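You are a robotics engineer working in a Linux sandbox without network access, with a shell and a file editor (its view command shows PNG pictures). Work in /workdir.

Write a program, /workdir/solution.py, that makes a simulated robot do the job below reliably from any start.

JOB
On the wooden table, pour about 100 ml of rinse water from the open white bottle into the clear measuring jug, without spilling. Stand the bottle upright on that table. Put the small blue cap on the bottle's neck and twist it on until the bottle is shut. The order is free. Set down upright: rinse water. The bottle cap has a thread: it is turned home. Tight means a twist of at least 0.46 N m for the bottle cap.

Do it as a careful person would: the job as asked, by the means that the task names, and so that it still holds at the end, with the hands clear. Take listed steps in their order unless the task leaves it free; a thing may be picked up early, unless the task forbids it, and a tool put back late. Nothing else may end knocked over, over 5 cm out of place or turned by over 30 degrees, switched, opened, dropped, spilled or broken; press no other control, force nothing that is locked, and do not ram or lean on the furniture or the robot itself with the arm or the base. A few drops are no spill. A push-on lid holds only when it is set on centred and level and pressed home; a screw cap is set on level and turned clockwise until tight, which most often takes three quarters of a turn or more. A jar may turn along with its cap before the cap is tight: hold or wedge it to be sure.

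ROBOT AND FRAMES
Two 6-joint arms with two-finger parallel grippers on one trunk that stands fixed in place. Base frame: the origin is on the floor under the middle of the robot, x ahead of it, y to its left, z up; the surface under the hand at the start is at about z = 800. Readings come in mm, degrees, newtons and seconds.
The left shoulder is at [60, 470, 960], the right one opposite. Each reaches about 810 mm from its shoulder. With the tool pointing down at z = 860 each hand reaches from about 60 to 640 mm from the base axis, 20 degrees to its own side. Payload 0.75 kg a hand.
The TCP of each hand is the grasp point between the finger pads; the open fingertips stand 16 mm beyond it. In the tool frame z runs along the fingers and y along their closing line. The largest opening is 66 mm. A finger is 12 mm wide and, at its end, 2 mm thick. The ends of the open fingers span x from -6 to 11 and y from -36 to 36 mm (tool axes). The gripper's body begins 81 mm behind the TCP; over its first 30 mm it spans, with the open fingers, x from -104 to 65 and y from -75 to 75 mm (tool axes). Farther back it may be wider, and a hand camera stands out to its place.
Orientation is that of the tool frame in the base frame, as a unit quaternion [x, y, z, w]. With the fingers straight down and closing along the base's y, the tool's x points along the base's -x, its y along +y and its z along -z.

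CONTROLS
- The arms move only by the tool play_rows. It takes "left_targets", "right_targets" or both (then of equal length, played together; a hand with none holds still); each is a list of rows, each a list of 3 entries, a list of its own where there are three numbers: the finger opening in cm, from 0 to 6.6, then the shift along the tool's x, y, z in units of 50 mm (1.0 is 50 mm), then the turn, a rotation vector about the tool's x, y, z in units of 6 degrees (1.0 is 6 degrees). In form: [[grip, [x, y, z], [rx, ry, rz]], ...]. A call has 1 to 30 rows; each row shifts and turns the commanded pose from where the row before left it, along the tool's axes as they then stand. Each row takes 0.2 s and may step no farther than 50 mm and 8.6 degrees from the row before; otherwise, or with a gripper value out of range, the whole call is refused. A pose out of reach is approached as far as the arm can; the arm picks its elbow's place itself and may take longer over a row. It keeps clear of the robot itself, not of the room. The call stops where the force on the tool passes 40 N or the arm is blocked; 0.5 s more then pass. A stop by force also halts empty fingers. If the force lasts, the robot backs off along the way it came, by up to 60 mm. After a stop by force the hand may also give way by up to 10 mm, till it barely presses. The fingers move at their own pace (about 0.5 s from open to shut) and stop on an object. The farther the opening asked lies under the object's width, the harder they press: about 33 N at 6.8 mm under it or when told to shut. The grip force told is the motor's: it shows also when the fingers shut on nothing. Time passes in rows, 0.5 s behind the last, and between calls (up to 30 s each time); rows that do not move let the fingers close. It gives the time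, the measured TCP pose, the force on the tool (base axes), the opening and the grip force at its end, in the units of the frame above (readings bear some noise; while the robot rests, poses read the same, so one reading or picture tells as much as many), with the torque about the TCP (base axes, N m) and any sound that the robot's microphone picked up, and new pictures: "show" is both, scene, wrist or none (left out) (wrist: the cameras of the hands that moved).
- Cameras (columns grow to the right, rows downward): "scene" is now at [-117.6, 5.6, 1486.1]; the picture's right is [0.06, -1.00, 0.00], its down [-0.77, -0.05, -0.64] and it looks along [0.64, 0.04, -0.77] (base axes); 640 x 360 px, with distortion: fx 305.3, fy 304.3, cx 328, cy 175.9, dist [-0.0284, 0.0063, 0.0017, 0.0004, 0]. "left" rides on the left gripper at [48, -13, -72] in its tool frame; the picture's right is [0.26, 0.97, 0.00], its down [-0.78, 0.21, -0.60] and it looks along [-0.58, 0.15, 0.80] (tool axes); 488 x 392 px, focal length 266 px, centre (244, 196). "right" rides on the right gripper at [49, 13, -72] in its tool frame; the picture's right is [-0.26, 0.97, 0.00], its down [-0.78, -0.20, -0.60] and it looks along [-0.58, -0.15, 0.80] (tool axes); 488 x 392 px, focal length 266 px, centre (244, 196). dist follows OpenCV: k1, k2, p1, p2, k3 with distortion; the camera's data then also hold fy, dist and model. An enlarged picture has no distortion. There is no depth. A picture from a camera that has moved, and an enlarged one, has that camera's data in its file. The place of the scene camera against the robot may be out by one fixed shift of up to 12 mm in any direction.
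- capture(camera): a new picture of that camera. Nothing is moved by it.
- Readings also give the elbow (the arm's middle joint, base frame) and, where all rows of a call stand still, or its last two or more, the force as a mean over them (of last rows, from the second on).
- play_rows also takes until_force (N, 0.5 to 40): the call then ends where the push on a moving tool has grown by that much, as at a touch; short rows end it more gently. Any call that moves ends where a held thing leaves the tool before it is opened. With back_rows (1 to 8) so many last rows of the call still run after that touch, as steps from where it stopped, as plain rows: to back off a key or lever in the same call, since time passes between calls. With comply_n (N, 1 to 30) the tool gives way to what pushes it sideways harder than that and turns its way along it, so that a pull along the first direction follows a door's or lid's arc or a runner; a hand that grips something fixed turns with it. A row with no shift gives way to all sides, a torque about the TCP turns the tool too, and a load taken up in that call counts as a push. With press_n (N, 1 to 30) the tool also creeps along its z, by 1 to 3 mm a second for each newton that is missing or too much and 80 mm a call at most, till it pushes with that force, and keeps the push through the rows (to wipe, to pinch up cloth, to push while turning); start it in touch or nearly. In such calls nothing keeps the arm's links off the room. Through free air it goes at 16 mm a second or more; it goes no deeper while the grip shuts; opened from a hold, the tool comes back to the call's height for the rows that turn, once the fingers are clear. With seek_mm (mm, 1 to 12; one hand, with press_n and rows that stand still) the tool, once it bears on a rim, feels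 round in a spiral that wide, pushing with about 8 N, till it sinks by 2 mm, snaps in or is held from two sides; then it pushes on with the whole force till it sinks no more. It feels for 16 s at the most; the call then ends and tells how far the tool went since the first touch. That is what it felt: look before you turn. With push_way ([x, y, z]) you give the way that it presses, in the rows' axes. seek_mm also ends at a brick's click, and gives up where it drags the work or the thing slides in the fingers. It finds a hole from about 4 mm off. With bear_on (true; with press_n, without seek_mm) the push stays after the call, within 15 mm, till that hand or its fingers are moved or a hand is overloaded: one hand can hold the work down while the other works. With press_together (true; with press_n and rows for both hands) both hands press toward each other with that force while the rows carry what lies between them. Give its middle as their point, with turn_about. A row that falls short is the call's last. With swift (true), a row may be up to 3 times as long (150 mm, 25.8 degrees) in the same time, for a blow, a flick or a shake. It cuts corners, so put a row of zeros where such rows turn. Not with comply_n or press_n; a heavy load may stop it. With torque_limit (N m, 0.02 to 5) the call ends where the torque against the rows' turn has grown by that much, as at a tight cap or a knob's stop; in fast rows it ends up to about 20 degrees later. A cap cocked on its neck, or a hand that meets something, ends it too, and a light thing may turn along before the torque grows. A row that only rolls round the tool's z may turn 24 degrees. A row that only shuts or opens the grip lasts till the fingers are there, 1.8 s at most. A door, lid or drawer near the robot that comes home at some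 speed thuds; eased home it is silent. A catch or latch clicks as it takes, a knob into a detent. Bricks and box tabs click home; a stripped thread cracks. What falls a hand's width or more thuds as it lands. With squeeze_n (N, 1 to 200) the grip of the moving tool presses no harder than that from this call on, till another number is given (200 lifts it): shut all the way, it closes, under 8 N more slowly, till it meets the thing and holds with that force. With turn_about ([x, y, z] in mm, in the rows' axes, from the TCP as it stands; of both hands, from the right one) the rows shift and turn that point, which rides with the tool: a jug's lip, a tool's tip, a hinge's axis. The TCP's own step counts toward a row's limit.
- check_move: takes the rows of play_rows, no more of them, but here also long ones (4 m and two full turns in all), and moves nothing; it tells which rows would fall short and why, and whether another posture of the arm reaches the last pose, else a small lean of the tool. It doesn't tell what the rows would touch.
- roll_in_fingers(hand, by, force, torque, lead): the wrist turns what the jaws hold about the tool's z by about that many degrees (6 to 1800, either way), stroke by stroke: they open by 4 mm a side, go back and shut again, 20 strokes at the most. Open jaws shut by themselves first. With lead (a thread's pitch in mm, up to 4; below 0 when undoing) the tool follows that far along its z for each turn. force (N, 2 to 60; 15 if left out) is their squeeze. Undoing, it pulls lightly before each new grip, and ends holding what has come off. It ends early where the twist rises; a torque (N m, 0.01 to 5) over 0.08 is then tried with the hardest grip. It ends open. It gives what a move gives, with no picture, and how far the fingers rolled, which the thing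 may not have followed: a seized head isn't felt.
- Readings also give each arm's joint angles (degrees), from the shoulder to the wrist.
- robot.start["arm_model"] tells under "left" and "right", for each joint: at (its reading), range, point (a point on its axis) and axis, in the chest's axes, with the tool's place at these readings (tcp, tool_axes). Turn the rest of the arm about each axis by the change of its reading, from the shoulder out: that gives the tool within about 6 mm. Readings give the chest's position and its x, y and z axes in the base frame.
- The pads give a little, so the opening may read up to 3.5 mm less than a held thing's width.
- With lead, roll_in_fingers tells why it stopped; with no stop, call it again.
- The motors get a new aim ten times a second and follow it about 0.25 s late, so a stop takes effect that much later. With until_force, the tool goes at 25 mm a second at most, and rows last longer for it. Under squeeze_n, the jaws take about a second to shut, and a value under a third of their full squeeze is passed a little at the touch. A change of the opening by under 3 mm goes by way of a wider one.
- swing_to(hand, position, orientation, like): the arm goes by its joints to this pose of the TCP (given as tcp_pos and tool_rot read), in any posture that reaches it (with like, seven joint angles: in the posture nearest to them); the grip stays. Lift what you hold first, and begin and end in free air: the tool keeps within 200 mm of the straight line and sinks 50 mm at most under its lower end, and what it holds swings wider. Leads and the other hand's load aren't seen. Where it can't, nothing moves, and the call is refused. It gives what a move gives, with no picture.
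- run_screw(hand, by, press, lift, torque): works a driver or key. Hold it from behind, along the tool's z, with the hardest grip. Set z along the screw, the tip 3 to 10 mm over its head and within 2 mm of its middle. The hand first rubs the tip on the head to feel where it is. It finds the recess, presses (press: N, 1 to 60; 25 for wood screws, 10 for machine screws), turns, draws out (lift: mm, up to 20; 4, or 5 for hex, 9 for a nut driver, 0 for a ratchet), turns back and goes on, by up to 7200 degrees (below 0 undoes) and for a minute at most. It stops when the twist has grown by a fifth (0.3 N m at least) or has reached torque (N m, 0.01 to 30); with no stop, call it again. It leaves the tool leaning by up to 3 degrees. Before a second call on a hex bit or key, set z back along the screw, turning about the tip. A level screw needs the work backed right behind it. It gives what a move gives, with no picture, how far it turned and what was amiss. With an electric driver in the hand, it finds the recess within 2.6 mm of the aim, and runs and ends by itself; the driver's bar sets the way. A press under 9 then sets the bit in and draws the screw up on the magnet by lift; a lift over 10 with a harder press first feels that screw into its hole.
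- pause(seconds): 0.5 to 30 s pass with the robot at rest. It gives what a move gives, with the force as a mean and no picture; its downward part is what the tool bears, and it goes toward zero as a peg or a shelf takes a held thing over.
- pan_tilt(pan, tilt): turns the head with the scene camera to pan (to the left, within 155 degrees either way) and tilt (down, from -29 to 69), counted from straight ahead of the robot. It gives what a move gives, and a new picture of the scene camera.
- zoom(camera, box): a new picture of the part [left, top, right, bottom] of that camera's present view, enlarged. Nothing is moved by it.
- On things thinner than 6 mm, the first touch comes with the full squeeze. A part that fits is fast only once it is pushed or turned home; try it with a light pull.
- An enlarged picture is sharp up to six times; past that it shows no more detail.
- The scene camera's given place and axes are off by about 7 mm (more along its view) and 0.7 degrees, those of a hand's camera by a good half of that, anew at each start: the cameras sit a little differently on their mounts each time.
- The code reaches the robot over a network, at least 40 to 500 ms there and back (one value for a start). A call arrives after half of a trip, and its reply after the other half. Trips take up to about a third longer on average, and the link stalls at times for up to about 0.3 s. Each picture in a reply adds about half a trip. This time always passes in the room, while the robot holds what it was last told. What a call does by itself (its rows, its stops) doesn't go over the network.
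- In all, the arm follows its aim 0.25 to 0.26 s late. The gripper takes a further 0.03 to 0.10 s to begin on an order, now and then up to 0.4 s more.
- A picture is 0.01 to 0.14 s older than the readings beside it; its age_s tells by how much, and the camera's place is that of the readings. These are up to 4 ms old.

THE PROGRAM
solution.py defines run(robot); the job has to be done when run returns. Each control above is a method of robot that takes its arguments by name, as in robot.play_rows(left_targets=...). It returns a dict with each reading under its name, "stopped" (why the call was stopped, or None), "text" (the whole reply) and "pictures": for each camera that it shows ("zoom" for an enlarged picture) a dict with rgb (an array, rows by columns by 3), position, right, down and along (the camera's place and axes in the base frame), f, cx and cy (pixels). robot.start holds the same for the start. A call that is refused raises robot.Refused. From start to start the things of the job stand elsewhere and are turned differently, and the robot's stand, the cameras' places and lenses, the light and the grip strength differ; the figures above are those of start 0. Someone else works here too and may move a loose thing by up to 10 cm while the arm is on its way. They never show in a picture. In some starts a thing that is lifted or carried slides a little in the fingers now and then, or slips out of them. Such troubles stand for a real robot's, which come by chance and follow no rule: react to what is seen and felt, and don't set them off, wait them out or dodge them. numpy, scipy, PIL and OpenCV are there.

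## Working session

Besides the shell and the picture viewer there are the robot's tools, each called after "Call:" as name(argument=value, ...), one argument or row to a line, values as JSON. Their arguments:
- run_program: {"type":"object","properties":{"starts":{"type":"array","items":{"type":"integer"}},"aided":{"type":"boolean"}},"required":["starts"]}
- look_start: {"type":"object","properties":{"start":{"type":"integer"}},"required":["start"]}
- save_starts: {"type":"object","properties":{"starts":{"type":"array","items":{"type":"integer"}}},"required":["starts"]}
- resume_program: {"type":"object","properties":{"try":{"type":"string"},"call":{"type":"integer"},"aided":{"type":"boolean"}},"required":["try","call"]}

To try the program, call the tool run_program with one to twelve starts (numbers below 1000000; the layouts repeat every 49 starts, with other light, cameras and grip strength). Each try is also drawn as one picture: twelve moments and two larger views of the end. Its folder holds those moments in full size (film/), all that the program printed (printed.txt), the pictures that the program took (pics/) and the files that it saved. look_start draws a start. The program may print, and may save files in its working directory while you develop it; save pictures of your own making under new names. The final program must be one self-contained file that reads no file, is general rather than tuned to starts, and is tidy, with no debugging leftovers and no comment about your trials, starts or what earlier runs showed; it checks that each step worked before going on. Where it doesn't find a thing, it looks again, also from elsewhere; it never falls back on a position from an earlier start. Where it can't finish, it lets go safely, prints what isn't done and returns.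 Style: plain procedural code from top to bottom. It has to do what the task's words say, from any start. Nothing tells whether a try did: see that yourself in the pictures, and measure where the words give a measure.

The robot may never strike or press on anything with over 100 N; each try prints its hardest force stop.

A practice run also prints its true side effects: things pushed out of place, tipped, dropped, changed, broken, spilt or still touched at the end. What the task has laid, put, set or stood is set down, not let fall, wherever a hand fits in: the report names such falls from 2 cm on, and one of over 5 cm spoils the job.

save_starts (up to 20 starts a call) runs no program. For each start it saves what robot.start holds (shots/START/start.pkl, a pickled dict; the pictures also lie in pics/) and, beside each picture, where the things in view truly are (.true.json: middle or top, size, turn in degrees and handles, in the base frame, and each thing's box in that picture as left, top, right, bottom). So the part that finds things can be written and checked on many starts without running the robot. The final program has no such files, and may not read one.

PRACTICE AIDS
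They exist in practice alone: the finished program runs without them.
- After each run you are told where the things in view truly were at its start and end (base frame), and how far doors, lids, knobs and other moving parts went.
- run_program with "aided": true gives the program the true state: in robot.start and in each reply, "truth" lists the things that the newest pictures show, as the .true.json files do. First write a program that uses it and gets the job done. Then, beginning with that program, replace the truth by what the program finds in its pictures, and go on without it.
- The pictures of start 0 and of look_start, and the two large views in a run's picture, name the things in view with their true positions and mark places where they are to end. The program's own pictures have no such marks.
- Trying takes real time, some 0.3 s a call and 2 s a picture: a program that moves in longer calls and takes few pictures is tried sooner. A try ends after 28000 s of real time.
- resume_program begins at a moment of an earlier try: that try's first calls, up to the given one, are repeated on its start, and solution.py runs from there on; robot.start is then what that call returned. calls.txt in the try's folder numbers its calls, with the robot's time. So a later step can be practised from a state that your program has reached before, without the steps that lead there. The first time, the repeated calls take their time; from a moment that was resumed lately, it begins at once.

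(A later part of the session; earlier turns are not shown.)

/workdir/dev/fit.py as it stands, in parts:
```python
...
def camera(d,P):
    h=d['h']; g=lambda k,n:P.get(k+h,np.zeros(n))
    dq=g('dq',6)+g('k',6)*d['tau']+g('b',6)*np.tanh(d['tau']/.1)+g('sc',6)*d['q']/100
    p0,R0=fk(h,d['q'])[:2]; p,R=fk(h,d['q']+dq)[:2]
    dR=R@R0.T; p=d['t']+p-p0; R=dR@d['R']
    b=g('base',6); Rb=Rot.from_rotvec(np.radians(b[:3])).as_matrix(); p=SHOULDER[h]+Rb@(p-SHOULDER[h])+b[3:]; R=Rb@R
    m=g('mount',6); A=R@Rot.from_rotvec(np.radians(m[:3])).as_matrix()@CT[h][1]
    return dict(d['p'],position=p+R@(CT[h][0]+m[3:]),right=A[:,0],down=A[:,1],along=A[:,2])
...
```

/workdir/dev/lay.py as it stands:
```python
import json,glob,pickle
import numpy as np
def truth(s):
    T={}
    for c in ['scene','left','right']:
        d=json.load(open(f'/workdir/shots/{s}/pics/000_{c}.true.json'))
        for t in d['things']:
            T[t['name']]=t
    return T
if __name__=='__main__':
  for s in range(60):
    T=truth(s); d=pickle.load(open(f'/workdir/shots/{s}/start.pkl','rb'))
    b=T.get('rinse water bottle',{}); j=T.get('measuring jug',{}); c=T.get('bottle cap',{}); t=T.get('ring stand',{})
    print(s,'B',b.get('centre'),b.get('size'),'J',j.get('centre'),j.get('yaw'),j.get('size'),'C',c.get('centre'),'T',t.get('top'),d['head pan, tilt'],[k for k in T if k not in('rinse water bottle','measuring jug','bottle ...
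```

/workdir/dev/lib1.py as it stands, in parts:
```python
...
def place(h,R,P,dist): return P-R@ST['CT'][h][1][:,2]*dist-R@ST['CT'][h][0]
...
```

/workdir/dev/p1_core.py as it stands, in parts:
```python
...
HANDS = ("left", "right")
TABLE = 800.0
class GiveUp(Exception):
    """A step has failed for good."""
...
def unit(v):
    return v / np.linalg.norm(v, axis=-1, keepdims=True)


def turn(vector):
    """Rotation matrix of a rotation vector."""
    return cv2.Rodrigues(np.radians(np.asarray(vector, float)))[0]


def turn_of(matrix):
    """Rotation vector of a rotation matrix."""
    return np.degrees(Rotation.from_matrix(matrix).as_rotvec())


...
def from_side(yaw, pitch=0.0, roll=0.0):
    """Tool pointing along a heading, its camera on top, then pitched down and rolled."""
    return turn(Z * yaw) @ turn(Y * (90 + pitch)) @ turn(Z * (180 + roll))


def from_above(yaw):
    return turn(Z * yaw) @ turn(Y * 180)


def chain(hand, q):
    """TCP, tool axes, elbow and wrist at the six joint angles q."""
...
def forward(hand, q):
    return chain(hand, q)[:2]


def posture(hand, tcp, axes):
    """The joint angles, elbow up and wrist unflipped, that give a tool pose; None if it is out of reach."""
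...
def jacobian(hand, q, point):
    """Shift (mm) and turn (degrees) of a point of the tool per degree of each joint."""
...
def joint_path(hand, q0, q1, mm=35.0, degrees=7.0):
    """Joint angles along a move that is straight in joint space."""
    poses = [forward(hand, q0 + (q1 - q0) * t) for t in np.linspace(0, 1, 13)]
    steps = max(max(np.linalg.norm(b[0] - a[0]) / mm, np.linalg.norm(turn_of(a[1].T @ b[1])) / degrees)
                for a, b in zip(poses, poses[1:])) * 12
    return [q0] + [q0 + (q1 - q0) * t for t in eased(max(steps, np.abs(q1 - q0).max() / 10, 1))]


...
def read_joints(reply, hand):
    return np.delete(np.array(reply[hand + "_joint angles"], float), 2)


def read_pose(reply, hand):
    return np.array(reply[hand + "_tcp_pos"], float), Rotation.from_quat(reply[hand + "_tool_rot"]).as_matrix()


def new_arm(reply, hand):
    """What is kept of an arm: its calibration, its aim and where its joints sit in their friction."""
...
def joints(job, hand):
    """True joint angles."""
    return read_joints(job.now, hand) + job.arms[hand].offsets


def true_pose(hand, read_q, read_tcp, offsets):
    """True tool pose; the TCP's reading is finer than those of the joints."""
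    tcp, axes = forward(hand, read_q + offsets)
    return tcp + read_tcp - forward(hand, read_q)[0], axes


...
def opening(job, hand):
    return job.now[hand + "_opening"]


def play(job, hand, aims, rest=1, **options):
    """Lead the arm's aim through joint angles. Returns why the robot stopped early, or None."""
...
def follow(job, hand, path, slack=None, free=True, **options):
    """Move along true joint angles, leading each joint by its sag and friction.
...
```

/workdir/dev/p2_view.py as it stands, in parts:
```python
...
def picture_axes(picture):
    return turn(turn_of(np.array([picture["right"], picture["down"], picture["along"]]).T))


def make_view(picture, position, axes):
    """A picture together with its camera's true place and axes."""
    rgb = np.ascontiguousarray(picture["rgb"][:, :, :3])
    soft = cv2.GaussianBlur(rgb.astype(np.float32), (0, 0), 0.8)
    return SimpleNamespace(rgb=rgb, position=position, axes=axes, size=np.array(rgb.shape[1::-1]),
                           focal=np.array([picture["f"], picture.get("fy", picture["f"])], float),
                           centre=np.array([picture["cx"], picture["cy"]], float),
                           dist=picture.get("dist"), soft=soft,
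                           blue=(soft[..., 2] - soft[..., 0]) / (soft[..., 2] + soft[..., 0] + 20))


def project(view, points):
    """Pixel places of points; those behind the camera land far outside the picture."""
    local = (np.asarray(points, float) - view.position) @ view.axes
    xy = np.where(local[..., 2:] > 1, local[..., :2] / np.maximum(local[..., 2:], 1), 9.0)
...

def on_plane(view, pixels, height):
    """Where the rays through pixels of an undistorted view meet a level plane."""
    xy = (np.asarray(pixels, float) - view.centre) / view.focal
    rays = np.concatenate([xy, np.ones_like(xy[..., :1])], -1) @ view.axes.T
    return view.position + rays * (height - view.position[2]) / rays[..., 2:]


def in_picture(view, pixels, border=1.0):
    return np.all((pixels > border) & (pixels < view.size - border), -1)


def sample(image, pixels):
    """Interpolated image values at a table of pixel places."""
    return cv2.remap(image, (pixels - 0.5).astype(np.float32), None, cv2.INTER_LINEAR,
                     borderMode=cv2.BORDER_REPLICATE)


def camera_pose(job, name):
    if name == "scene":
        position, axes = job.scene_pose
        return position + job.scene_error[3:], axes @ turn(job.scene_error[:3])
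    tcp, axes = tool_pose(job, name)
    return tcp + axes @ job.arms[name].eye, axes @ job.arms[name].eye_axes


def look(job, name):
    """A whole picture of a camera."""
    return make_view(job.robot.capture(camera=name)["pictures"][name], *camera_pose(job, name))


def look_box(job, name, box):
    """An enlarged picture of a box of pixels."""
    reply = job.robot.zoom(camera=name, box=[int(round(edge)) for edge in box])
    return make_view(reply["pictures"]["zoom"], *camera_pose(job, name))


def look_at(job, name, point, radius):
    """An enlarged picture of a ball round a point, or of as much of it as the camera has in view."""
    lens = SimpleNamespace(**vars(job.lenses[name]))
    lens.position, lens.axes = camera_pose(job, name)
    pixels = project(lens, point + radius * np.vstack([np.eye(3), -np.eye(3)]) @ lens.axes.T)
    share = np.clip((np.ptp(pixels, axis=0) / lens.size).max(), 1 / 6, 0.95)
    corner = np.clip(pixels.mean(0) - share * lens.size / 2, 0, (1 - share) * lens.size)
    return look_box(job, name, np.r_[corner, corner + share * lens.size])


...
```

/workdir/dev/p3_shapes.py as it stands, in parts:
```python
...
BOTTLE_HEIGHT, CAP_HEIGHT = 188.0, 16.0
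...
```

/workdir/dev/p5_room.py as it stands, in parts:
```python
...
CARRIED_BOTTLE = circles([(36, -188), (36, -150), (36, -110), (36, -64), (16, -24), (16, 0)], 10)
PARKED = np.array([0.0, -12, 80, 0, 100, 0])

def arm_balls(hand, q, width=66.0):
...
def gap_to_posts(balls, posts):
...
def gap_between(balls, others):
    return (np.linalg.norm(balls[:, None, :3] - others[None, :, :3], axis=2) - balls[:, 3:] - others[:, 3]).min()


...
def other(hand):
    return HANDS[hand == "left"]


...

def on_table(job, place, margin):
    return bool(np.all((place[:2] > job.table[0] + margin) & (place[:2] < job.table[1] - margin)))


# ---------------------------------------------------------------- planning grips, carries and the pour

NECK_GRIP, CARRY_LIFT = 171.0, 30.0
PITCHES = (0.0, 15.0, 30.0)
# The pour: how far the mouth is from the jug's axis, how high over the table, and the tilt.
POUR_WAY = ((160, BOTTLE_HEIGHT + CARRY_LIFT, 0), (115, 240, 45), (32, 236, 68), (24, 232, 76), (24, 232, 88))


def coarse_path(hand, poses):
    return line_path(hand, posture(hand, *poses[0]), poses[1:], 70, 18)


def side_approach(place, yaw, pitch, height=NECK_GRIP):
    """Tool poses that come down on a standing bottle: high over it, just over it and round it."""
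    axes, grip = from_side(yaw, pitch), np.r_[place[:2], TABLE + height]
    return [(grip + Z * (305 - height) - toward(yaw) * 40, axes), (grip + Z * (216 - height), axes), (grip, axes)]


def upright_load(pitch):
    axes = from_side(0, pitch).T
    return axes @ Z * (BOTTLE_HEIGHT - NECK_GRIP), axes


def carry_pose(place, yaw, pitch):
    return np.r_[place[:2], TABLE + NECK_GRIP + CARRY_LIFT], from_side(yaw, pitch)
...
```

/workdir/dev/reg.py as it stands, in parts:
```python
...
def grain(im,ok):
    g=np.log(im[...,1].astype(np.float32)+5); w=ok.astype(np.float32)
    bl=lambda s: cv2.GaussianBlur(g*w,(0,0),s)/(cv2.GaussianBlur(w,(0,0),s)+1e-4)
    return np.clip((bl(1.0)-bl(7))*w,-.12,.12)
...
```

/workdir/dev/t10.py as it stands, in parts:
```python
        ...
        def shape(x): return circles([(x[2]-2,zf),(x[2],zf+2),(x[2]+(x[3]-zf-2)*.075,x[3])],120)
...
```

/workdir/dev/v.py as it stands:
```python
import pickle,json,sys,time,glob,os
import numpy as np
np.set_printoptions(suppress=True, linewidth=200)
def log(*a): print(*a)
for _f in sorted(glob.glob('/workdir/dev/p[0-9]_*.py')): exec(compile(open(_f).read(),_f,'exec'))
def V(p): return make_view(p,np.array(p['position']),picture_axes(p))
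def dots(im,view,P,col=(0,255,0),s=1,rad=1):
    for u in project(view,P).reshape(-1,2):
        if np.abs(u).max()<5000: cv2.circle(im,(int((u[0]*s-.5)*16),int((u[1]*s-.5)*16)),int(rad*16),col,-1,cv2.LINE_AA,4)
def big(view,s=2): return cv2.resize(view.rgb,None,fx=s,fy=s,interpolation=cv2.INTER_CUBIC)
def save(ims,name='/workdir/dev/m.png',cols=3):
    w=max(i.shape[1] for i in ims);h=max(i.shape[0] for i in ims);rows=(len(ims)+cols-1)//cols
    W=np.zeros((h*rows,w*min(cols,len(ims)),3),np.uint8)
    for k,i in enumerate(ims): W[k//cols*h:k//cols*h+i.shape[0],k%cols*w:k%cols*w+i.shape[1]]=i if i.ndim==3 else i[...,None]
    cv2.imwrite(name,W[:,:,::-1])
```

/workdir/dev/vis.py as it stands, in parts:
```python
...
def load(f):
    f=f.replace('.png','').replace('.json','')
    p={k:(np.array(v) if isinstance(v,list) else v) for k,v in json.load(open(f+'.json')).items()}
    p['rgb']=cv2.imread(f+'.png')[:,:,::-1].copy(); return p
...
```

View /workdir/dev/m.png

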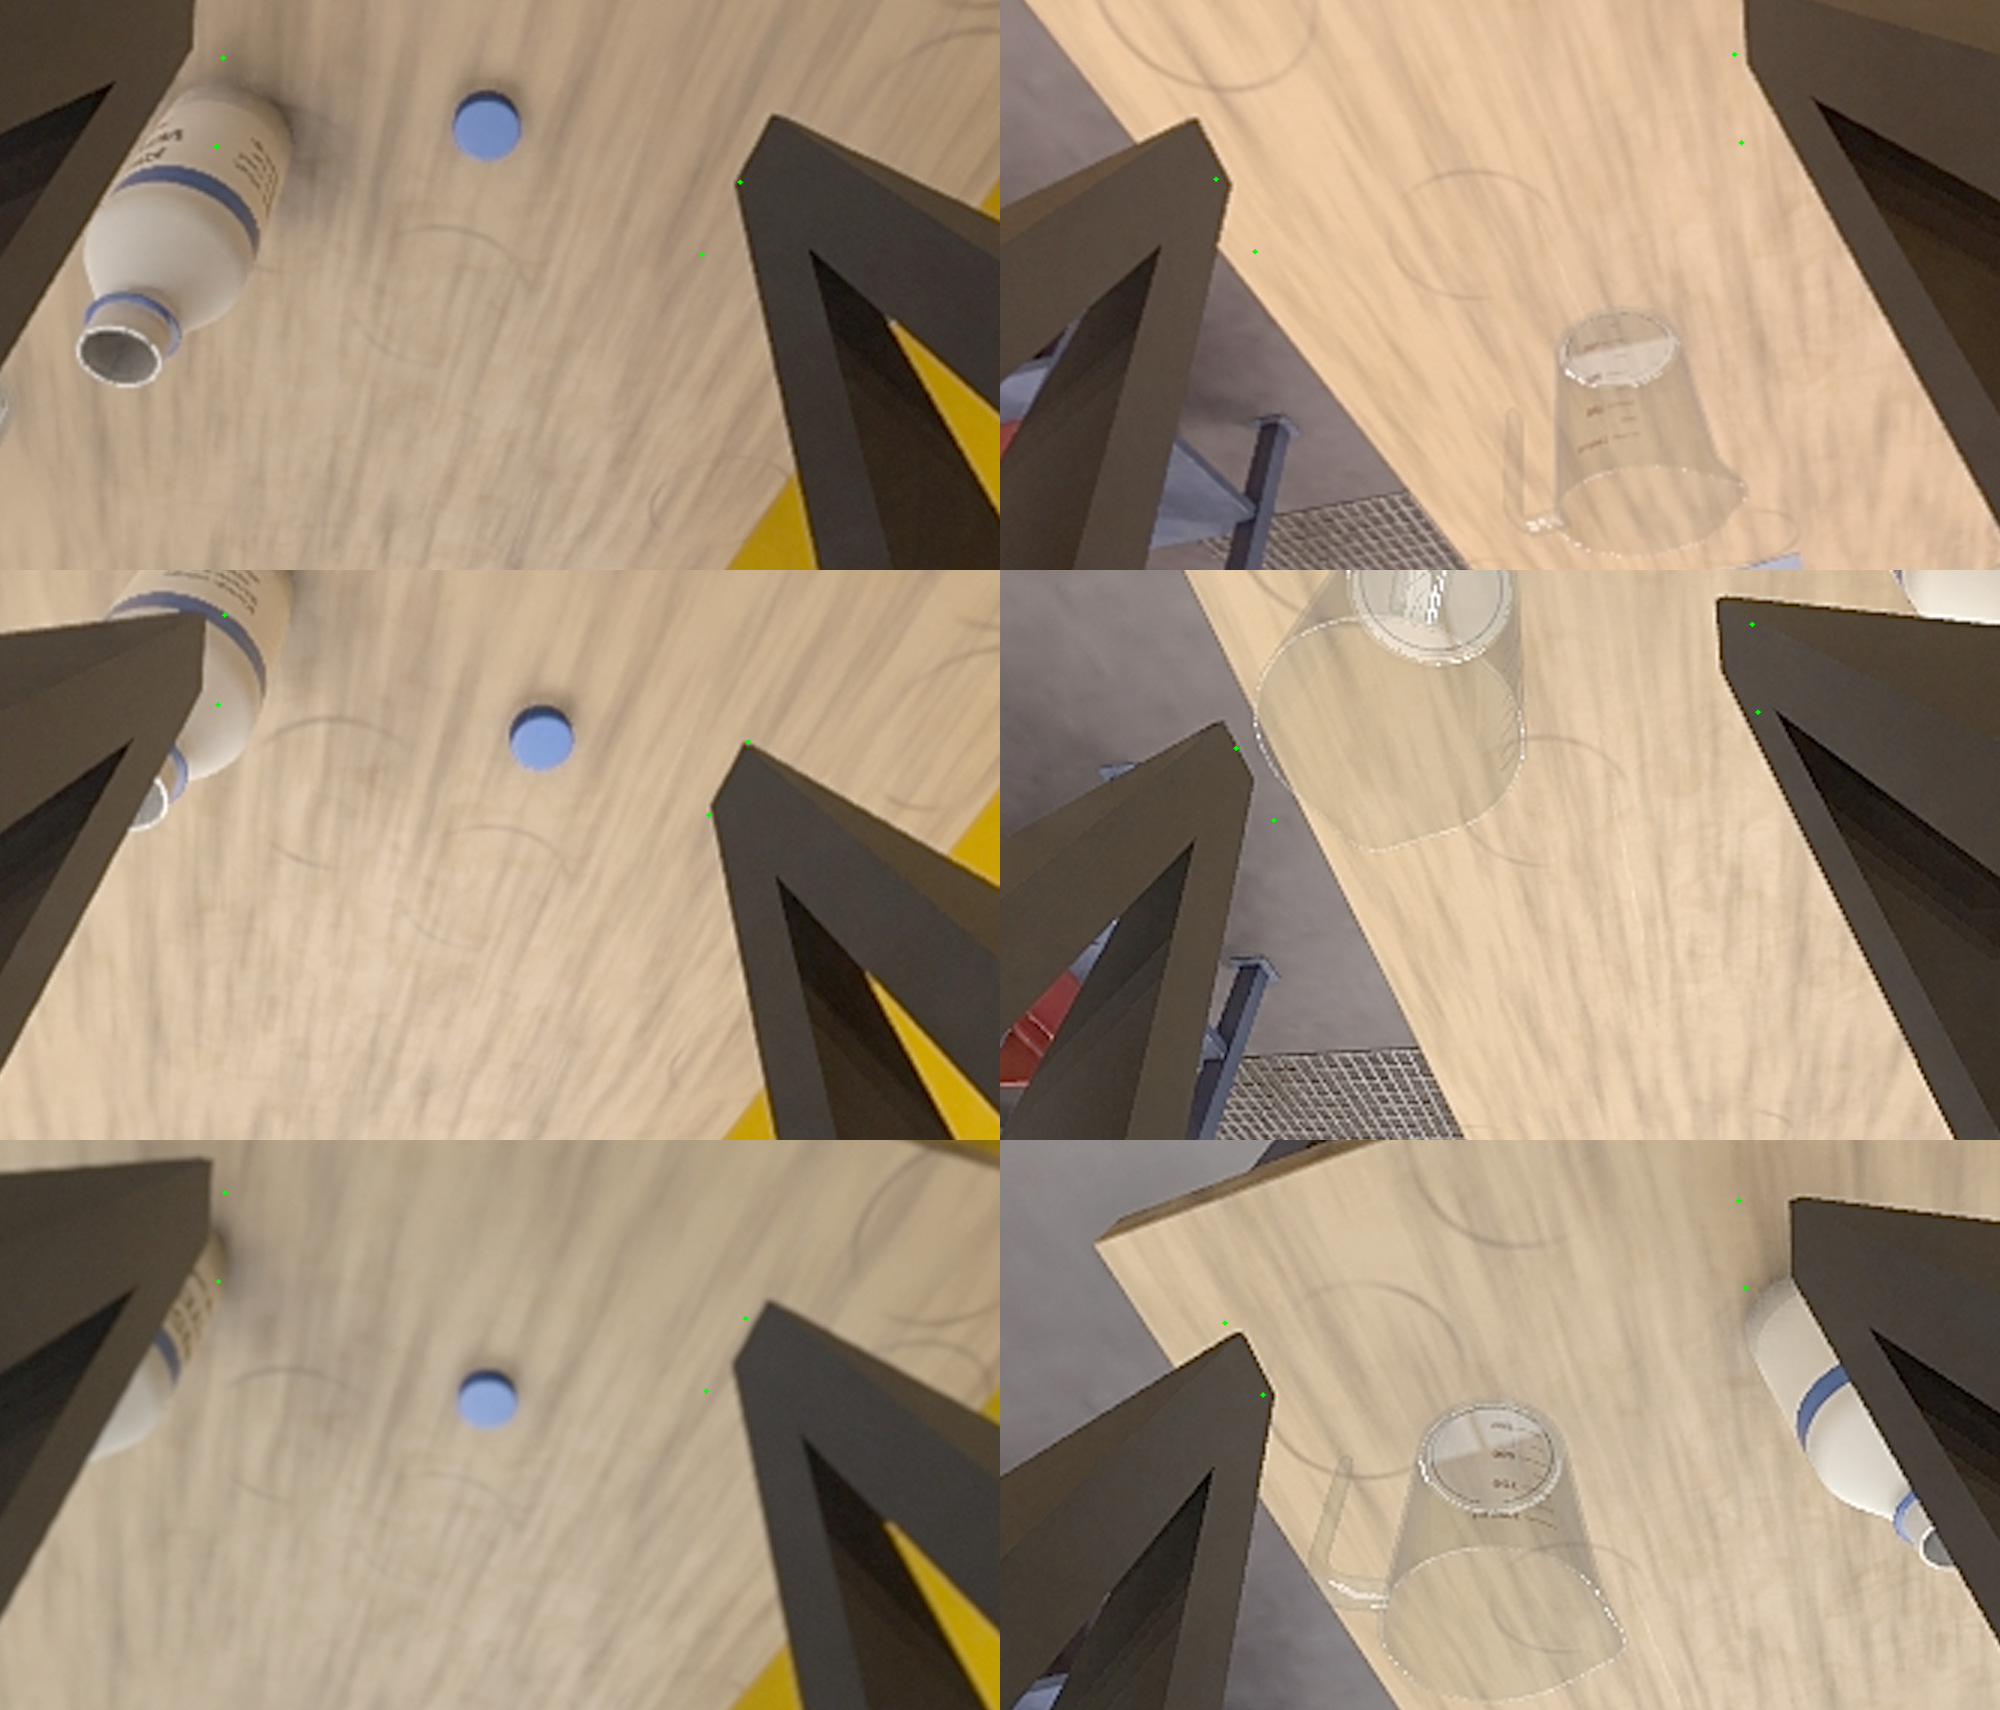

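```bash
cd /workdir/dev; cat > t11.py <<'EOF'
from v import *
from lay import truth
print(set((truth(s)['ring stand']['yaw'],truth(s)['ring stand']['top'][2],tuple(truth(s)['ring stand']['size'])) for s in range(60)))
def corner(view,bright,point):
    px,ahead,up=project(view,point+np.array([[0,0,0],[0,0,1.],[1.,0,0]]))
    way=unit(unit(ahead-px)+unit(up-px))
    x0,y0=np.round(px-45).astype(int)
    patch=cv2.resize(bright[y0:y0+90,x0:x0+90],None,fx=4,fy=4,interpolation=cv2.INTER_CUBIC)
    lo,hi=np.percentile(patch,[2,70])
    dark=np.argwhere(patch<(lo+hi)/2)[:,::-1]
    return (dark[np.argsort(dark@way)[-6:]].mean(0)+.5)/4+[x0,y0],lo,hi
obs=[];Q=[];ims=[]
for s in range(60):
    d=pickle.load(open(f'/workdir/shots/{s}/start.pkl','rb'))
    for h in HANDS:
        Q.append(np.r_[read_joints(d,h),read_pose(d,h)[0]])
        a=new_arm(d,h); v=make_view(d['pictures'][h],a.eye,a.eye_axes); w=d[h+'_opening']/2
        c=[corner(v,v.soft[...,1],np.array([5.5,sg*(w+2),16])) for sg in (-1,1)]
        obs.append((v,w,np.array([k[0] for k in c]),h))
Q=np.array(Q); print(Q.min(0).round(),Q.max(0).round())
E=[]
for v,w,u,h in obs:
    P=np.array([[5.5,-w-2,16],[5.5,w+2,16]])
    s=least_squares(lambda x:(project(v,P-x)-u).ravel(),np.zeros(3)); E.append(np.r_[s.x,np.abs(s.fun).max(),h=='left'])
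E=np.array(E); ok=(E[:,3]<1.5)&(np.abs(E[:,:3]).max(1)<13); print(ok.sum())
for k in (0,1):
    m=ok&(E[:,4]==k); print(E[m].mean(0).round(2),np.median(E[m],0).round(2),E[m].std(0).round(2))
print(E[:2].round(1))
EOF
python3 t11.py
cat > t12.py <<'EOF'
from v import *
rng=np.random.default_rng(0); h='right'
eye=np.array([49,13,-72.]); EA=turn(turn_of(np.array([[-.26,.97,0],[-.78,-.2,-.6],[-.58,-.15,.8]]).T))
def low(q): b=arm_balls(h,q)[:16]; return (b[:,2]-b[:,3]).min()
C=[]
while len(C)<1500:
    q=rng.uniform([15,-35,30,-160,25,-165],[68,45,125,160,112,165]); p,R,e,w=chain(h,q); c=p+R@eye; al=R@EA[:,2]
    if al[2]>-.62 or c[2]>1330 or p[0]<230: continue
    g=c+al*(800-c[2])/al[2]
    if not(470<g[0]<900 and -60<g[1]<200) or low(q)<1065 or p[1]>120: continue
    C.append(q)
def Jc(q,pt): return jacobian(h,q,pt)
def H(q):
    p,R=forward(h,q); c=p+R@eye; J=Jc(q,eye); S=lambda v:np.array([[0,-v[2],v[1]],[v[2],0,-v[0]],[-v[1],v[0],0]])
    M=np.zeros((6,6)); M[:3,3:]=R; M[3:,:3]=R
    W=np.zeros((6,6)); W[:3,:3]=-S(c-[600,0,800])*np.pi/180; W[:3,3:]=np.eye(3); W[3:,:3]=np.eye(3)
    return np.hstack([J,M,W])/np.array([1,1,1,.13,.13,.13])[:,None]
prior=np.diag(1/np.r_[[3.]*6,[.4]*3,[.6]*3,[.4]*3,8,8,3]**2)
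work=[posture(h,np.array(p,float),R) for p,R in [((450,0,971),from_side(10)),((450,0,971),from_side(85)),((680,-150,1030),from_side(0,0,80)),((680,-150,1030),from_side(55,0,-80)),((370,-90,1000),from_above(0)),((470,-180,820),from_above(60))]]
T=np.vstack([np.hstack([Jc(q,np.zeros(3)),np.zeros((6,12))])*np.array([1,1,1,8,8,2])[:,None] for q in work])
I=[H(q).T@H(q) for q in C]
def cost(S): return np.sqrt(np.trace(T@np.linalg.inv(prior+sum(I[i] for i in S))@T.T)/len(work))
for n in (5,6,7,8):
    S=list(rng.integers(0,len(C),n))
    for it in range(3):
        for k in range(n): S[k]=min(range(len(C)),key=lambda i:cost(S[:k]+[i]+S[k+1:]))
    cov=T@np.linalg.inv(prior+sum(I[i] for i in S))@T.T
    print(n,cost(S).round(2),(np.sqrt(np.diag(cov)).reshape(-1,6)/[1,1,1,8,8,2]).mean(0).round(2))
    if n>=7:
      for i in S: print('   ',C[i].round(),forward(h,C[i])[0].round(),round(low(C[i])))
EOF
python3 t12.py
```

```text
{(-90.0, 800.0, (840.0, 1240.0))}
[  -0.  -19.   22.   -0.  108.   -0.  255. -470. 1150.] [  61.   33.   91.    0.  125.   61.  317.  470. 1191.]
45
[-1.79 -0.37 -3.33  0.57  0.  ] [-2.59 -0.75 -3.43  0.48  0.  ] [2.46 2.53 4.07 0.42 0.  ]
[-2.22 -0.33 -1.95  0.38  1.  ] [-2.78  0.08 -1.8   0.3   1.  ] [3.47 2.26 3.41 0.29 0.  ]
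[[-10.8   2.2   0.3   1.1   1. ]
 [-21.4  -3.3  19.   10.7   0. ]]
5 4.81 [2.32 2.78 1.1  0.22 0.2  0.41]
6 4.71 [2.3  2.77 0.99 0.21 0.18 0.4 ]
7 4.68 [2.28 2.76 0.95 0.21 0.18 0.4 ]
    [  68.   35.   35.  -76.   84. -116.] [ 440.  -44. 1237.] 1149
    [ 67.   7.  81. -39.  31. 158.] [ 339.   31. 1184.] 1142
    [ 15. -35. 121.  58.  37. 131.] [ 362. -282. 1205.] 1128
    [ 17.  29.  32.  -3. 108. -84.] [ 537. -336. 1149.] 1125
    [ 15. -19. 118.  89.  40.  62.] [ 419. -240. 1185.] 1096
    [ 68.  -3.  96. -45.  67. -55.] [ 337. -135. 1108.] 1075
    [16. 35. 39. 71. 74. 89.] [ 567. -141. 1212.] 1134
8 4.63 [2.28 2.75 0.89 0.2  0.17 0.4 ]
    [16. 35. 39. 71. 74. 89.] [ 567. -141. 1212.] 1134
    [ 15. -19. 118.  89.  40.  62.] [ 419. -240. 1185.] 1096
    [ 65. -30. 123. -89.  29. -95.] [ 304. -167. 1224.] 1119
    [  68.   35.   35.  -76.   84. -116.] [ 440.  -44. 1237.] 1149
    [67. 26. 42.  4. 96. 38.] [ 245.   15. 1121.] 1097
    [15. 27. 48. 45. 94. 25.] [ 505. -201. 1136.] 1098
    [  15.   22.   45.    5.   88. -135.] [ 565. -312. 1158.] 1130
    [  68.   36.   45.  -41.   60. -145.] [ 405.   79. 1106.] 1073
```

```bash
cd /workdir/dev; python3 - <<'EOF'
s=open('p2_view.py').read()
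s=s.replace('''def on_plane(view, pixels, height):
    """Where the rays through pixels of an undistorted view meet a level plane."""
    xy = (np.asarray(pixels, float) - view.centre) / view.focal
    rays = np.concatenate([xy, np.ones_like(xy[..., :1])], -1) @ view.axes.T
    return view.position + rays * (height - view.position[2]) / rays[..., 2:]
''','''def along_rays(position, rays, height):
    return position + rays * (height - position[2]) / rays[..., 2:]


def on_plane(view, pixels, height):
    """Where the rays through pixels of an undistorted view meet a level plane."""
    xy = (np.asarray(pixels, float) - view.centre) / view.focal
    return along_rays(view.position, np.concatenate([xy, np.ones_like(xy[..., :1])], -1) @ view.axes.T, height)
''')
s=s.replace('''def make_view(picture, position, axes):
    """A picture together with its camera's true place and axes."""
    rgb = np.ascontiguousarray(picture["rgb"][:, :, :3])
    soft = cv2.GaussianBlur(rgb.astype(np.float32), (0, 0), 0.8)
    return SimpleNamespace(rgb=rgb, position=position, axes=axes, size=np.array(rgb.shape[1::-1]),
                           focal=np.array([picture["f"], picture.get("fy", picture["f"])], float),
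                           centre=np.array([picture["cx"], picture["cy"]], float),
                           dist=picture.get("dist"), soft=soft,
                           blue=(soft[..., 2] - soft[..., 0]) / (soft[..., 2] + soft[..., 0] + 20))
''','''def make_view(picture, position, axes):
    """A picture together with its camera's true place and axes."""
    rgb = np.ascontiguousarray(picture["rgb"][:, :, :3])
    soft = cv2.GaussianBlur(rgb.astype(np.float32), (0, 0), 0.8)
    return SimpleNamespace(rgb=rgb, position=position, axes=axes, size=np.array(rgb.shape[1::-1]),
                           focal=np.array([picture["f"], picture.get("fy", picture["f"])], float),
                           centre=np.array([picture["cx"], picture["cy"]], float),
                           dist=picture.get("dist"), soft=soft,
                           blue=(soft[..., 2] - soft[..., 0]) / (soft[..., 2] + soft[..., 0] + 20))


def placed(view, position, axes):
    return SimpleNamespace(**{**vars(view), "position": position, "axes": axes})
''')
s=s.replace('''    lens = SimpleNamespace(**vars(job.lenses[name]))
    lens.position, lens.axes = camera_pose(job, name)
''','''    lens = placed(job.lenses[name], *camera_pose(job, name))
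''')
open('p2_view.py','w').write(s)

s=open('p5_room.py').read()
a=s.index('def on_table'); b=s.index('# ---------------------------------------------------------------- planning grips')
s=s[:a]+'''def on_table(job, place, margin):
    return cv2.pointPolygonTest(job.table[:, :2].astype(np.float32), (float(place[0]), float(place[1])), True) > margin


def other_balls(job, hand):
    return arm_balls(other(hand), joints(job, other(hand)))


def travel(job, hand, goal):
    """Swing by the joints to a posture, staying above everything that stands on the table."""
    start, lifted = joints(job, hand), np.array([0, -18.0, 0, 0, 0, 0])
    routes = [[], [(start + goal) / 2 + lifted], [start + lifted, goal + lifted], [PARKED],
              [start + lifted, PARKED, goal + lifted]]
    paths = []
    for route in routes:
        path = [start]
        for q in route + [goal]:
            path += joint_path(hand, path[-1], q)[1:]
        balls = np.vstack([arm_balls(hand, q) for q in path[2:-2] + [goal]])
        room = min(gap_to_posts(balls, ROOF), gap_between(balls, other_balls(job, hand)) - 20)
        paths.append((min(room, 10) - len(route), path))
        if room > 10:
            break
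    if follow(job, hand, max(paths, key=lambda pair: pair[0])[1]):
        raise GiveUp(f"the {hand} arm was stopped on its way")


'''+s[b:]
s=s.replace("PARKED = np.array([0.0, -12, 80, 0, 100, 0])","ROOF = [(800, 0, 620, TABLE + BOTTLE_HEIGHT + 12)]\nPARKED = np.array([0.0, -12, 80, 0, 100, 0])")
s=s.replace("Z * (305 - height)","Z * (325 - height)")
open('p5_room.py','w').write(s)
EOF
cat > p6_calib.py <<'EOF'


# ---------------------------------------------------------------- mapping the table and calibrating on its grain

MAP_CELL = 2.0
MAP = np.stack(np.meshgrid(np.arange(150, 1270, MAP_CELL), np.arange(-480, 740, MAP_CELL), [TABLE],
                           indexing="ij"), -1)[:, :, 0]
# All joints but the last, which is turned so that the camera faces the table.
SURVEY_POSTURES = [[17, 18, 45, 0, 100], [16, 28, 42, 65, 78], [15, -19, 116, 89, 42], [40, -22, 100, 0, 70],
                   [65, -28, 118, -85, 36], [66, 28, 38, -76, 84], [62, 16, 46, 4, 96]]
FINGER_CORNER = np.array([8.2, 2.0, 16.0])
SCENE_SPREAD = [0.5, 0.5, 0.5, 7, 7, 7]
ARM_SPREAD = [3.0] * 6 + [0.3] * 3 + [4.0] * 3


def overhead(view, image, points=MAP):
    """An image of a view laid out on the table, and where it has that in sight."""
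    pixels = project(view, points)
    return sample(image, pixels), in_picture(view, pixels, 2)


def wood_in(image, likely):
    """Where an overhead image has the colour that most of its `likely` part has."""
    green = image[..., 1]
    hue = np.diff(np.log(image + 3), axis=2)
    likely = likely & (green > 0.6 * np.percentile(green[likely], 90))
    return np.all(np.abs(hue - np.median(hue[likely], 0)) < [0.12, 0.2], 2) & (green > 0.45 * np.median(green[likely]))


def grain_of(image, wood):
    shade, weight = np.log(image[..., 1] + 5), wood.astype(np.float32)
    fine, broad = (cv2.GaussianBlur(shade * weight, (0, 0), size) / (cv2.GaussianBlur(weight, (0, 0), size) + 1e-4)
                   for size in (1, 7))
    return np.clip((fine - broad) * weight, -0.12, 0.12)


def table_tiles(job):
    """Enlarged pictures of the scene camera that cover the table."""
    lens = placed(job.lenses["scene"], *camera_pose(job, "scene"))
    pixels = np.clip(project(lens, job.table), 0, lens.size)
    low, extent = pixels.min(0), np.ptp(pixels, axis=0)
    size = lens.size / 3
    counts = np.ceil(extent / size / 0.94).astype(int)
    for step in np.ndindex(*counts):
        corner = np.clip(low + (extent - size) * step / np.maximum(counts - 1, 1), 0, lens.size - size)
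        yield look_box(job, "scene", np.r_[corner, corner + size])


def map_table(job):
    """Find the table's outline with the scene camera. Returns the grain of its wood, and where that is seen."""
    job.now = job.robot.pan_tilt(pan=3, tilt=47)
    picture = job.now["pictures"]["scene"]
    job.scene_pose = np.array(picture["position"], float), picture_axes(picture)
    view = make_view(picture, *job.scene_pose)
    image, seen = overhead(view, view.soft)
    ahead = np.all(np.abs(MAP[..., :2] - [650, 100]) < 250, 2)
    wood = cv2.morphologyEx((wood_in(image, ahead) & seen).astype(np.uint8), cv2.MORPH_OPEN, np.ones((11, 11)))
    contours = cv2.findContours(wood, cv2.RETR_EXTERNAL, cv2.CHAIN_APPROX_SIMPLE)[0]
    if not contours:
        raise GiveUp("the table was not found")
    hull = cv2.convexHull(max(contours, key=cv2.contourArea))
    job.table = MAP[hull[:, 0, 1], hull[:, 0, 0]]
    for view in table_tiles(job):
        tile, seen = overhead(view, view.soft)
        image[seen] = tile[seen]
    wood = wood_in(image, ahead) & (cv2.fillConvexPoly(np.zeros_like(wood), hull, 1) > 0)
    return grain_of(image, wood), wood


def peak_shift(before, peak, after):
    return (before - after) / (2 * min(before + after - 2 * peak, -1e-9))


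def match_grain(table_grain, grain, wood, search):
    """Pairs of map points at which patches of a view's grain appear and at which they belong."""
    half, pairs = 22, []
    for i in range(half, wood.shape[0] - half, 18):
        for j in range(half, wood.shape[1] - half, 18):
            if wood[i - half:i + half, j - half:j + half].mean() > 0.93:
                top, left = max(0, i - half - search), max(0, j - half - search)
                fit = cv2.matchTemplate(table_grain[top:i + half + search, left:j + half + search],
                                        grain[i - half:i + half, j - half:j + half], cv2.TM_CCOEFF_NORMED)
                a, b = np.unravel_index(fit.argmax(), fit.shape)
                if fit[a, b] > 0.45 and 0 < a < fit.shape[0] - 1 and 0 < b < fit.shape[1] - 1:
                    shift = [peak_shift(*fit[a - 1:a + 2, b]), peak_shift(*fit[a, b - 1:b + 2]), 0]
                    pairs.append((MAP[i, j], MAP[top + a + half, left + b + half] + MAP_CELL * np.array(shift)))
    return np.array(pairs).reshape(-1, 2, 3)


def register(view, table_grain, table_wood):
    """Points of the table's map and the pixels at which a hand camera's view shows them, or None."""
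    def moved(x):
        return placed(view, view.position + x[3:], view.axes @ turn(x[:3]))

    for search, tolerance in ((60, 6), (20, 3), (6, 1.5), (4, 1)):
        image, seen = overhead(view, view.soft)
        seen &= np.sum((MAP - view.position) ** 2, 2) < 9 * view.focal[0] * (view.position[2] - TABLE)
        if np.sum(seen & table_wood) < 5000:
            return None
        wood = seen & wood_in(image, seen & table_wood)
        pairs = match_grain(table_grain, grain_of(image, wood), wood, search)
        if len(pairs) < 8:
            return None
        pixels, points = project(view, pairs[:, 0]), pairs[:, 1]
        agree = cv2.findHomography(points[:, :2], pixels, cv2.RANSAC, tolerance)[1][:, 0] > 0
        pixels, points = pixels[agree], points[agree]
        view = moved(least_squares(lambda x: np.r_[(project(moved(x), points) - pixels).ravel(), x[:3] / 20, x[3:] / 100],
                                   np.zeros(6), x_scale=[1, 1, 1, 8, 8, 8]).x)
    if len(points) < 25:
        return None
    some = np.linspace(0, len(points) - 1, 25).astype(int)
    return points[some], pixels[some]


def finger_corners(job, hand, views):
    """The outer corners of the open fingertips, in the tool frame and in the hand camera's picture."""
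    arm = job.arms[hand]
    lens = placed(views[0], arm.eye, arm.eye_axes)
    brightest = np.max([view.soft[..., 1] for view in views], 0)
    corners = (FINGER_CORNER + Y * opening(job, hand) / 2) * [[1, -1, 1], [1, 1, 1]]
    pixels = []
    for corner in corners:
        pixel, ahead, up = project(lens, corner + [0 * Z, Z, X])
        left, top = np.round(pixel - 45).astype(int)
        patch = cv2.resize(brightest[top:top + 90, left:left + 90], None, fx=4, fy=4, interpolation=cv2.INTER_CUBIC)
        dark = np.argwhere(patch < np.percentile(patch, [3, 60]).mean())[:, ::-1]
        farthest = dark[np.argsort(dark @ (unit(ahead - pixel) + unit(up - pixel)))[-6:]]
        pixels.append((farthest.mean(0) + 0.5) / 4 + [left, top])
    return corners, np.array(pixels)


def on_true_table(job, points):
    """Where points of the map, which was drawn before the scene camera was calibrated, truly are."""
    position, axes = camera_pose(job, "scene")
    return along_rays(position, (points - job.scene_pose[0]) @ job.scene_pose[1] @ axes.T, TABLE)


def fit_calibration(job, mounts, sightings, tips, start):
    """Fit the joints' offsets and the cameras' mounts to what was seen. Returns the fit and its miss in pixels."""
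    spread = np.r_[SCENE_SPREAD, ARM_SPREAD, ARM_SPREAD]

    def misses(x):
        values = x * spread
        job.scene_error = values[:6]
        for hand, part in zip(HANDS, values[6:].reshape(2, 12)):
            arm = job.arms[hand]
            arm.offsets, arm.eye_axes, arm.eye = part[:6], turn(part[6:9]) @ mounts[hand][1], mounts[hand][0] + part[9:]
        found = [x]
        for hand, q, tcp, points, pixels in sightings:
            arm = job.arms[hand]
            tcp, axes = true_pose(hand, q, tcp, arm.offsets)
            lens = placed(job.lenses[hand], tcp + axes @ arm.eye, axes @ arm.eye_axes)
            found.append((project(lens, on_true_table(job, points)) - pixels).ravel())
        for hand, (points, pixels) in tips.items():
            lens = placed(job.lenses[hand], job.arms[hand].eye, job.arms[hand].eye_axes)
            found.append(2 * (project(lens, points) - pixels).ravel())
        return np.concatenate(found)

    x = least_squares(misses, start, loss="soft_l1", f_scale=2, max_nfev=20).x
    return x, np.median(np.abs(misses(x)[len(x):]))


def survey_posture(job, hand, first_joints):
    """The given joint angles, with the hand turned so that it stays high and its camera faces the table."""
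    target = np.r_[job.table[:, 0].min() + 380, (job.table[:, 1].min() + job.table[:, 1].max()) / 2, TABLE]

    def merit(q):
        tcp, axes = forward(hand, q)
        facing = unit(target - tcp - axes @ job.arms[hand].eye) @ axes @ job.arms[hand].eye_axes[:, 2]
        return facing + min(gap_to_posts(arm_balls(hand, q), ROOF) - 65, 0) / 50

    return max((np.r_[first_joints, roll] for roll in np.arange(-155.0, 156, 10)), key=merit)


def calibrate(job):
    """Find the errors of the joints' readings and of the cameras' places from views of the table's grain."""
    table_grain, table_wood = map_table(job)
    mounts = {hand: (job.arms[hand].eye, job.arms[hand].eye_axes) for hand in HANDS}
    sightings, tips, fit, miss = [], {}, np.zeros(30), np.inf
    for hand in HANDS:
        views = []
        for first_joints in SURVEY_POSTURES:
            travel(job, hand, survey_posture(job, hand, first_joints))
            play(job, hand, [], rest=2)
            views.append(look(job, hand))
            match = register(views[-1], table_grain, table_wood)
            log('  view', hand, joints(job, hand).round(), match is not None)
            keep('view', hand, views[-1], read_joints(job.now, hand), read_pose(job.now, hand)[0], match)
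            if match is not None:
                sightings.append((hand, read_joints(job.now, hand), read_pose(job.now, hand)[0], *match))
                fit, miss = fit_calibration(job, mounts, sightings, tips, fit)
        tips[hand] = finger_corners(job, hand, views)
        travel(job, hand, PARKED)
        if sum(sighting[0] == hand for sighting in sightings) < 3:
            raise GiveUp(f"the {hand} arm could not be calibrated")
    fit, miss = fit_calibration(job, mounts, sightings, tips, fit)
    keep('calibration', mounts, sightings, tips, fit, job.scene_pose, job.table)
    log('calibrated', round(miss, 2), job.scene_error.round(2), *[job.arms[hand].offsets.round(2) for hand in HANDS])
    if miss > 1.5:
        raise GiveUp("the arms could not be calibrated")
    job.table = on_true_table(job, job.table)


def new_job(robot):
    start = robot.start
    return SimpleNamespace(robot=robot, now=start, scene_error=np.zeros(6),
                           arms={hand: new_arm(start, hand) for hand in HANDS},
                           lenses={name: make_view(picture, None, None) for name, picture in start["pictures"].items()})
EOF
cat > x_log.py <<'EOF'

import pickle, time
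np.set_printoptions(suppress=True, linewidth=220)
KEPT=[]
def log(*a): print(*a)
def slim(o):
    if isinstance(o,SimpleNamespace) and hasattr(o,'rgb'): return dict(view=1,rgb=o.rgb,position=o.position,axes=o.axes,f=o.focal[0],fy=o.focal[1],cx=o.centre[0],cy=o.centre[1],dist=o.dist)
    return o
def keep(*a): KEPT.append(tuple(slim(o) for o in a))
def dump(): pickle.dump(KEPT,open('log.pkl','wb'))
EOF
cat > e17.py <<'EOF'
def run(robot):
    job=new_job(robot); t0=time.time()
    try:
        for hand in HANDS: travel(job,hand,PARKED)
        calibrate(job); print('clock',job.now['clock'],'wall',time.time()-t0,'cpu',time.process_time())
        r=robot.capture(camera='scene'); T={t['name']:t for t in r['truth']}; keep('truth',T,job.table,job.scene_error)
        for v in table_tiles(job): keep('tile',v)
        for n in ('rinse water bottle','measuring jug','bottle cap'):
            if n in T:
                c=np.array(T[n]['centre'])
                keep('near',n,look_at(job,'scene',c,190)); keep('close',n,look_at(job,'scene',c,100))
    finally: dump()
EOF
cat > v.py <<'EOF'
import pickle,json,sys,time,glob,os
import numpy as np
for _f in sorted(glob.glob('/workdir/dev/p[0-9]_*.py'))+['/workdir/dev/x_log.py']: exec(compile(open(_f).read(),_f,'exec'))
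def V(p): return make_view(p,np.array(p['position']),p['axes'] if 'axes' in p else picture_axes(p))
def kept(run):
    if not run.startswith('/'): run=glob.glob('/workdir/runs/%s*'%run)[0]
    return [tuple(V(o) if isinstance(o,dict) and o.get('view') else o for o in k) for k in pickle.load(open(run+'/log.pkl','rb'))]
def dots(im,view,P,col=(0,255,0),s=1,rad=1):
    for u in project(view,P).reshape(-1,2):
        if np.abs(u).max()<5000: cv2.circle(im,(int((u[0]*s-.5)*16),int((u[1]*s-.5)*16)),int(rad*16),col,-1,cv2.LINE_AA,4)
def big(view,s=2): return cv2.resize(view.rgb,None,fx=s,fy=s,interpolation=cv2.INTER_CUBIC)
def save(ims,name='/workdir/dev/m.png',cols=3):
    w=max(i.shape[1] for i in ims);h=max(i.shape[0] for i in ims);rows=(len(ims)+cols-1)//cols
    W=np.zeros((h*rows,w*min(cols,len(ims)),3),np.uint8)
    for k,i in enumerate(ims): W[k//cols*h:k//cols*h+i.shape[0],k%cols*w:k%cols*w+i.shape[1]]=i if i.ndim==3 else i[...,None]
    cv2.imwrite(name,W[:,:,::-1])
EOF
python3 - <<'EOF'
from v import *
for ty in (50,250):
  for h in HANDS:
    d=pickle.load(open(f'/workdir/shots/0/start.pkl','rb')); job=new_job(SimpleNamespace(start=d))
    job.table=np.array([[230,ty-420,800],[1270,ty-420,800],[1270,ty+420,800],[230,ty+420,800.]]); q0=PARKED
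    for f in SURVEY_POSTURES+[None]:
        q=survey_posture(job,h,f) if f else PARKED; p,R=forward(h,q); a=job.arms[h]; c=p+R@a.eye; al=R@a.eye_axes[:,2]
        B=np.vstack([arm_balls(h,x) for x in joint_path(h,q0,q)]); 
        print(ty,h,q,p.round(),along_rays(c,al,800).round(),round(al[2],2),round(gap_to_posts(B,ROOF)),round(gap_between(B,arm_balls(other(h),PARKED)))); q0=q
for s in range(60):
    d=pickle.load(open(f'/workdir/shots/{s}/start.pkl','rb')); q=read_joints(d,'left')
    B=np.vstack([arm_balls('left',x) for x in joint_path('left',q,PARKED)]); print(round(gap_to_posts(B,ROOF)),end=' ')
EOF
```

```text
50 left [ 17.  18.  45.   0. 100. -95.] [ 515.  331. 1172.] [589.  -5. 800.] -0.74 146 632
50 left [16. 28. 42. 65. 78. 95.] [ 533.  150. 1236.] [ 592. -149.  800.] -0.82 129 546
50 left [ 15. -19. 116.  89.  42.  65.] [ 416.  236. 1206.] [ 687. -115.  800.] -0.67 112 544
50 left [ 40. -22. 100.   0.  70.   5.] [ 322.  250. 1154.] [1085. -142.  800.] -0.38 112 562
50 left [  65.  -28.  118.  -85.   36. -115.] [ 324.  181. 1243.] [813. -42. 800.] -0.63 125 534
50 left [  66.   28.   38.  -76.   84. -125.] [ 442.   86. 1283.] [892. 146. 800.] -0.73 142 375
50 left [62. 16. 46.  4. 96. 75.] [ 273.   40. 1188.] [587.  27. 800.] -0.78 142 351
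50 left [  0. -12.  80.   0. 100.   0.] [ 376.  470. 1183.] [800. 560. 800.] -0.67 159 391
50 right [ 17.  18.  45.   0. 100. -95.] [ 515. -331. 1172.] [586.   3. 800.] -0.74 146 632
50 right [16. 28. 42. 65. 78. 95.] [ 533. -150. 1236.] [595. 150. 800.] -0.82 129 546
50 right [ 15. -19. 116.  89.  42.  75.] [ 416. -236. 1206.] [636. 147. 800.] -0.67 108 544
50 right [ 40. -22. 100.   0.  70. -25.] [ 322. -250. 1154.] [934. 398. 800.] -0.37 108 561
50 right [  65.  -28.  118.  -85.   36. -105.] [ 324. -181. 1243.] [778. 103. 800.] -0.63 121 532
50 right [  66.   28.   38.  -76.   84. -105.] [ 442.  -86. 1283.] [967. -15. 800.] -0.67 139 377
50 right [62. 16. 46.  4. 96. 65.] [ 273.  -40. 1188.] [624.  24. 800.] -0.74 142 351
50 right [  0. -12.  80.   0. 100.   0.] [ 376. -470. 1183.] [ 800. -557.  800.] -0.67 159 392
250 left [  17.   18.   45.    0.  100. -105.] [ 515.  331. 1172.] [538.  18. 800.] -0.77 146 637
250 left [16. 28. 42. 65. 78. 95.] [ 533.  150. 1236.] [ 592. -149.  800.] -0.82 129 546
250 left [ 15. -19. 116.  89.  42.  45.] [ 416.  236. 1206.] [825. -80. 800.] -0.62 125 545
250 left [ 40. -22. 100.   0.  70.  75.] [ 322.  250. 1154.] [693. 347. 800.] -0.68 111 568
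250 left [  65.  -28.  118.  -85.   36. -135.] [ 324.  181. 1243.] [937.  68. 800.] -0.58 120 540
250 left [  66.   28.   38.  -76.   84. -145.] [ 442.   86. 1283.] [873. 285. 800.] -0.71 142 380
250 left [62. 16. 46.  4. 96. 95.] [ 273.   40. 1188.] [505.  98. 800.] -0.85 142 352
250 left [  0. -12.  80.   0. 100.   0.] [ 376.  470. 1183.] [800. 560. 800.] -0.67 159 395
250 right [ 17.  18.  45.   0. 100. -85.] [ 515. -331. 1172.] [642.  19. 800.] -0.71 145 630
250 right [16. 28. 42. 65. 78. 95.] [ 533. -150. 1236.] [595. 150. 800.] -0.82 129 546
250 right [ 15. -19. 116.  89.  42.  85.] [ 416. -236. 1206.] [588. 192. 800.] -0.66 107 543
250 right [ 40. -22. 100.   0.  70. -55.] [ 322. -250. 1154.] [623. 410. 800.] -0.44 107 560
250 right [ 65. -28. 118. -85.  36. -75.] [ 324. -181. 1243.] [749. 368. 800.] -0.53 119 532
250 right [ 66.  28.  38. -76.  84. -95.] [ 442.  -86. 1283.] [1034.   57.  800.] -0.62 142 380
250 right [62. 16. 46.  4. 96. 25.] [ 273.  -40. 1188.] [687. 289. 800.] -0.6 142 352
250 right [  0. -12.  80.   0. 100.   0.] [ 376. -470. 1183.] [ 800. -557.  800.] -0.67 164 395
135 134 134 128 134 135 122 134 133 134 147 157 133 134 134 135 134 135 133 133 134 133 134 134 134 134 134 148 134 120 134 134 134 132 166 147 161 134 148 147 134 134 135 135 163 134 135 133 134 134 134 134 134 135 135 134 135 148 134 130 
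```

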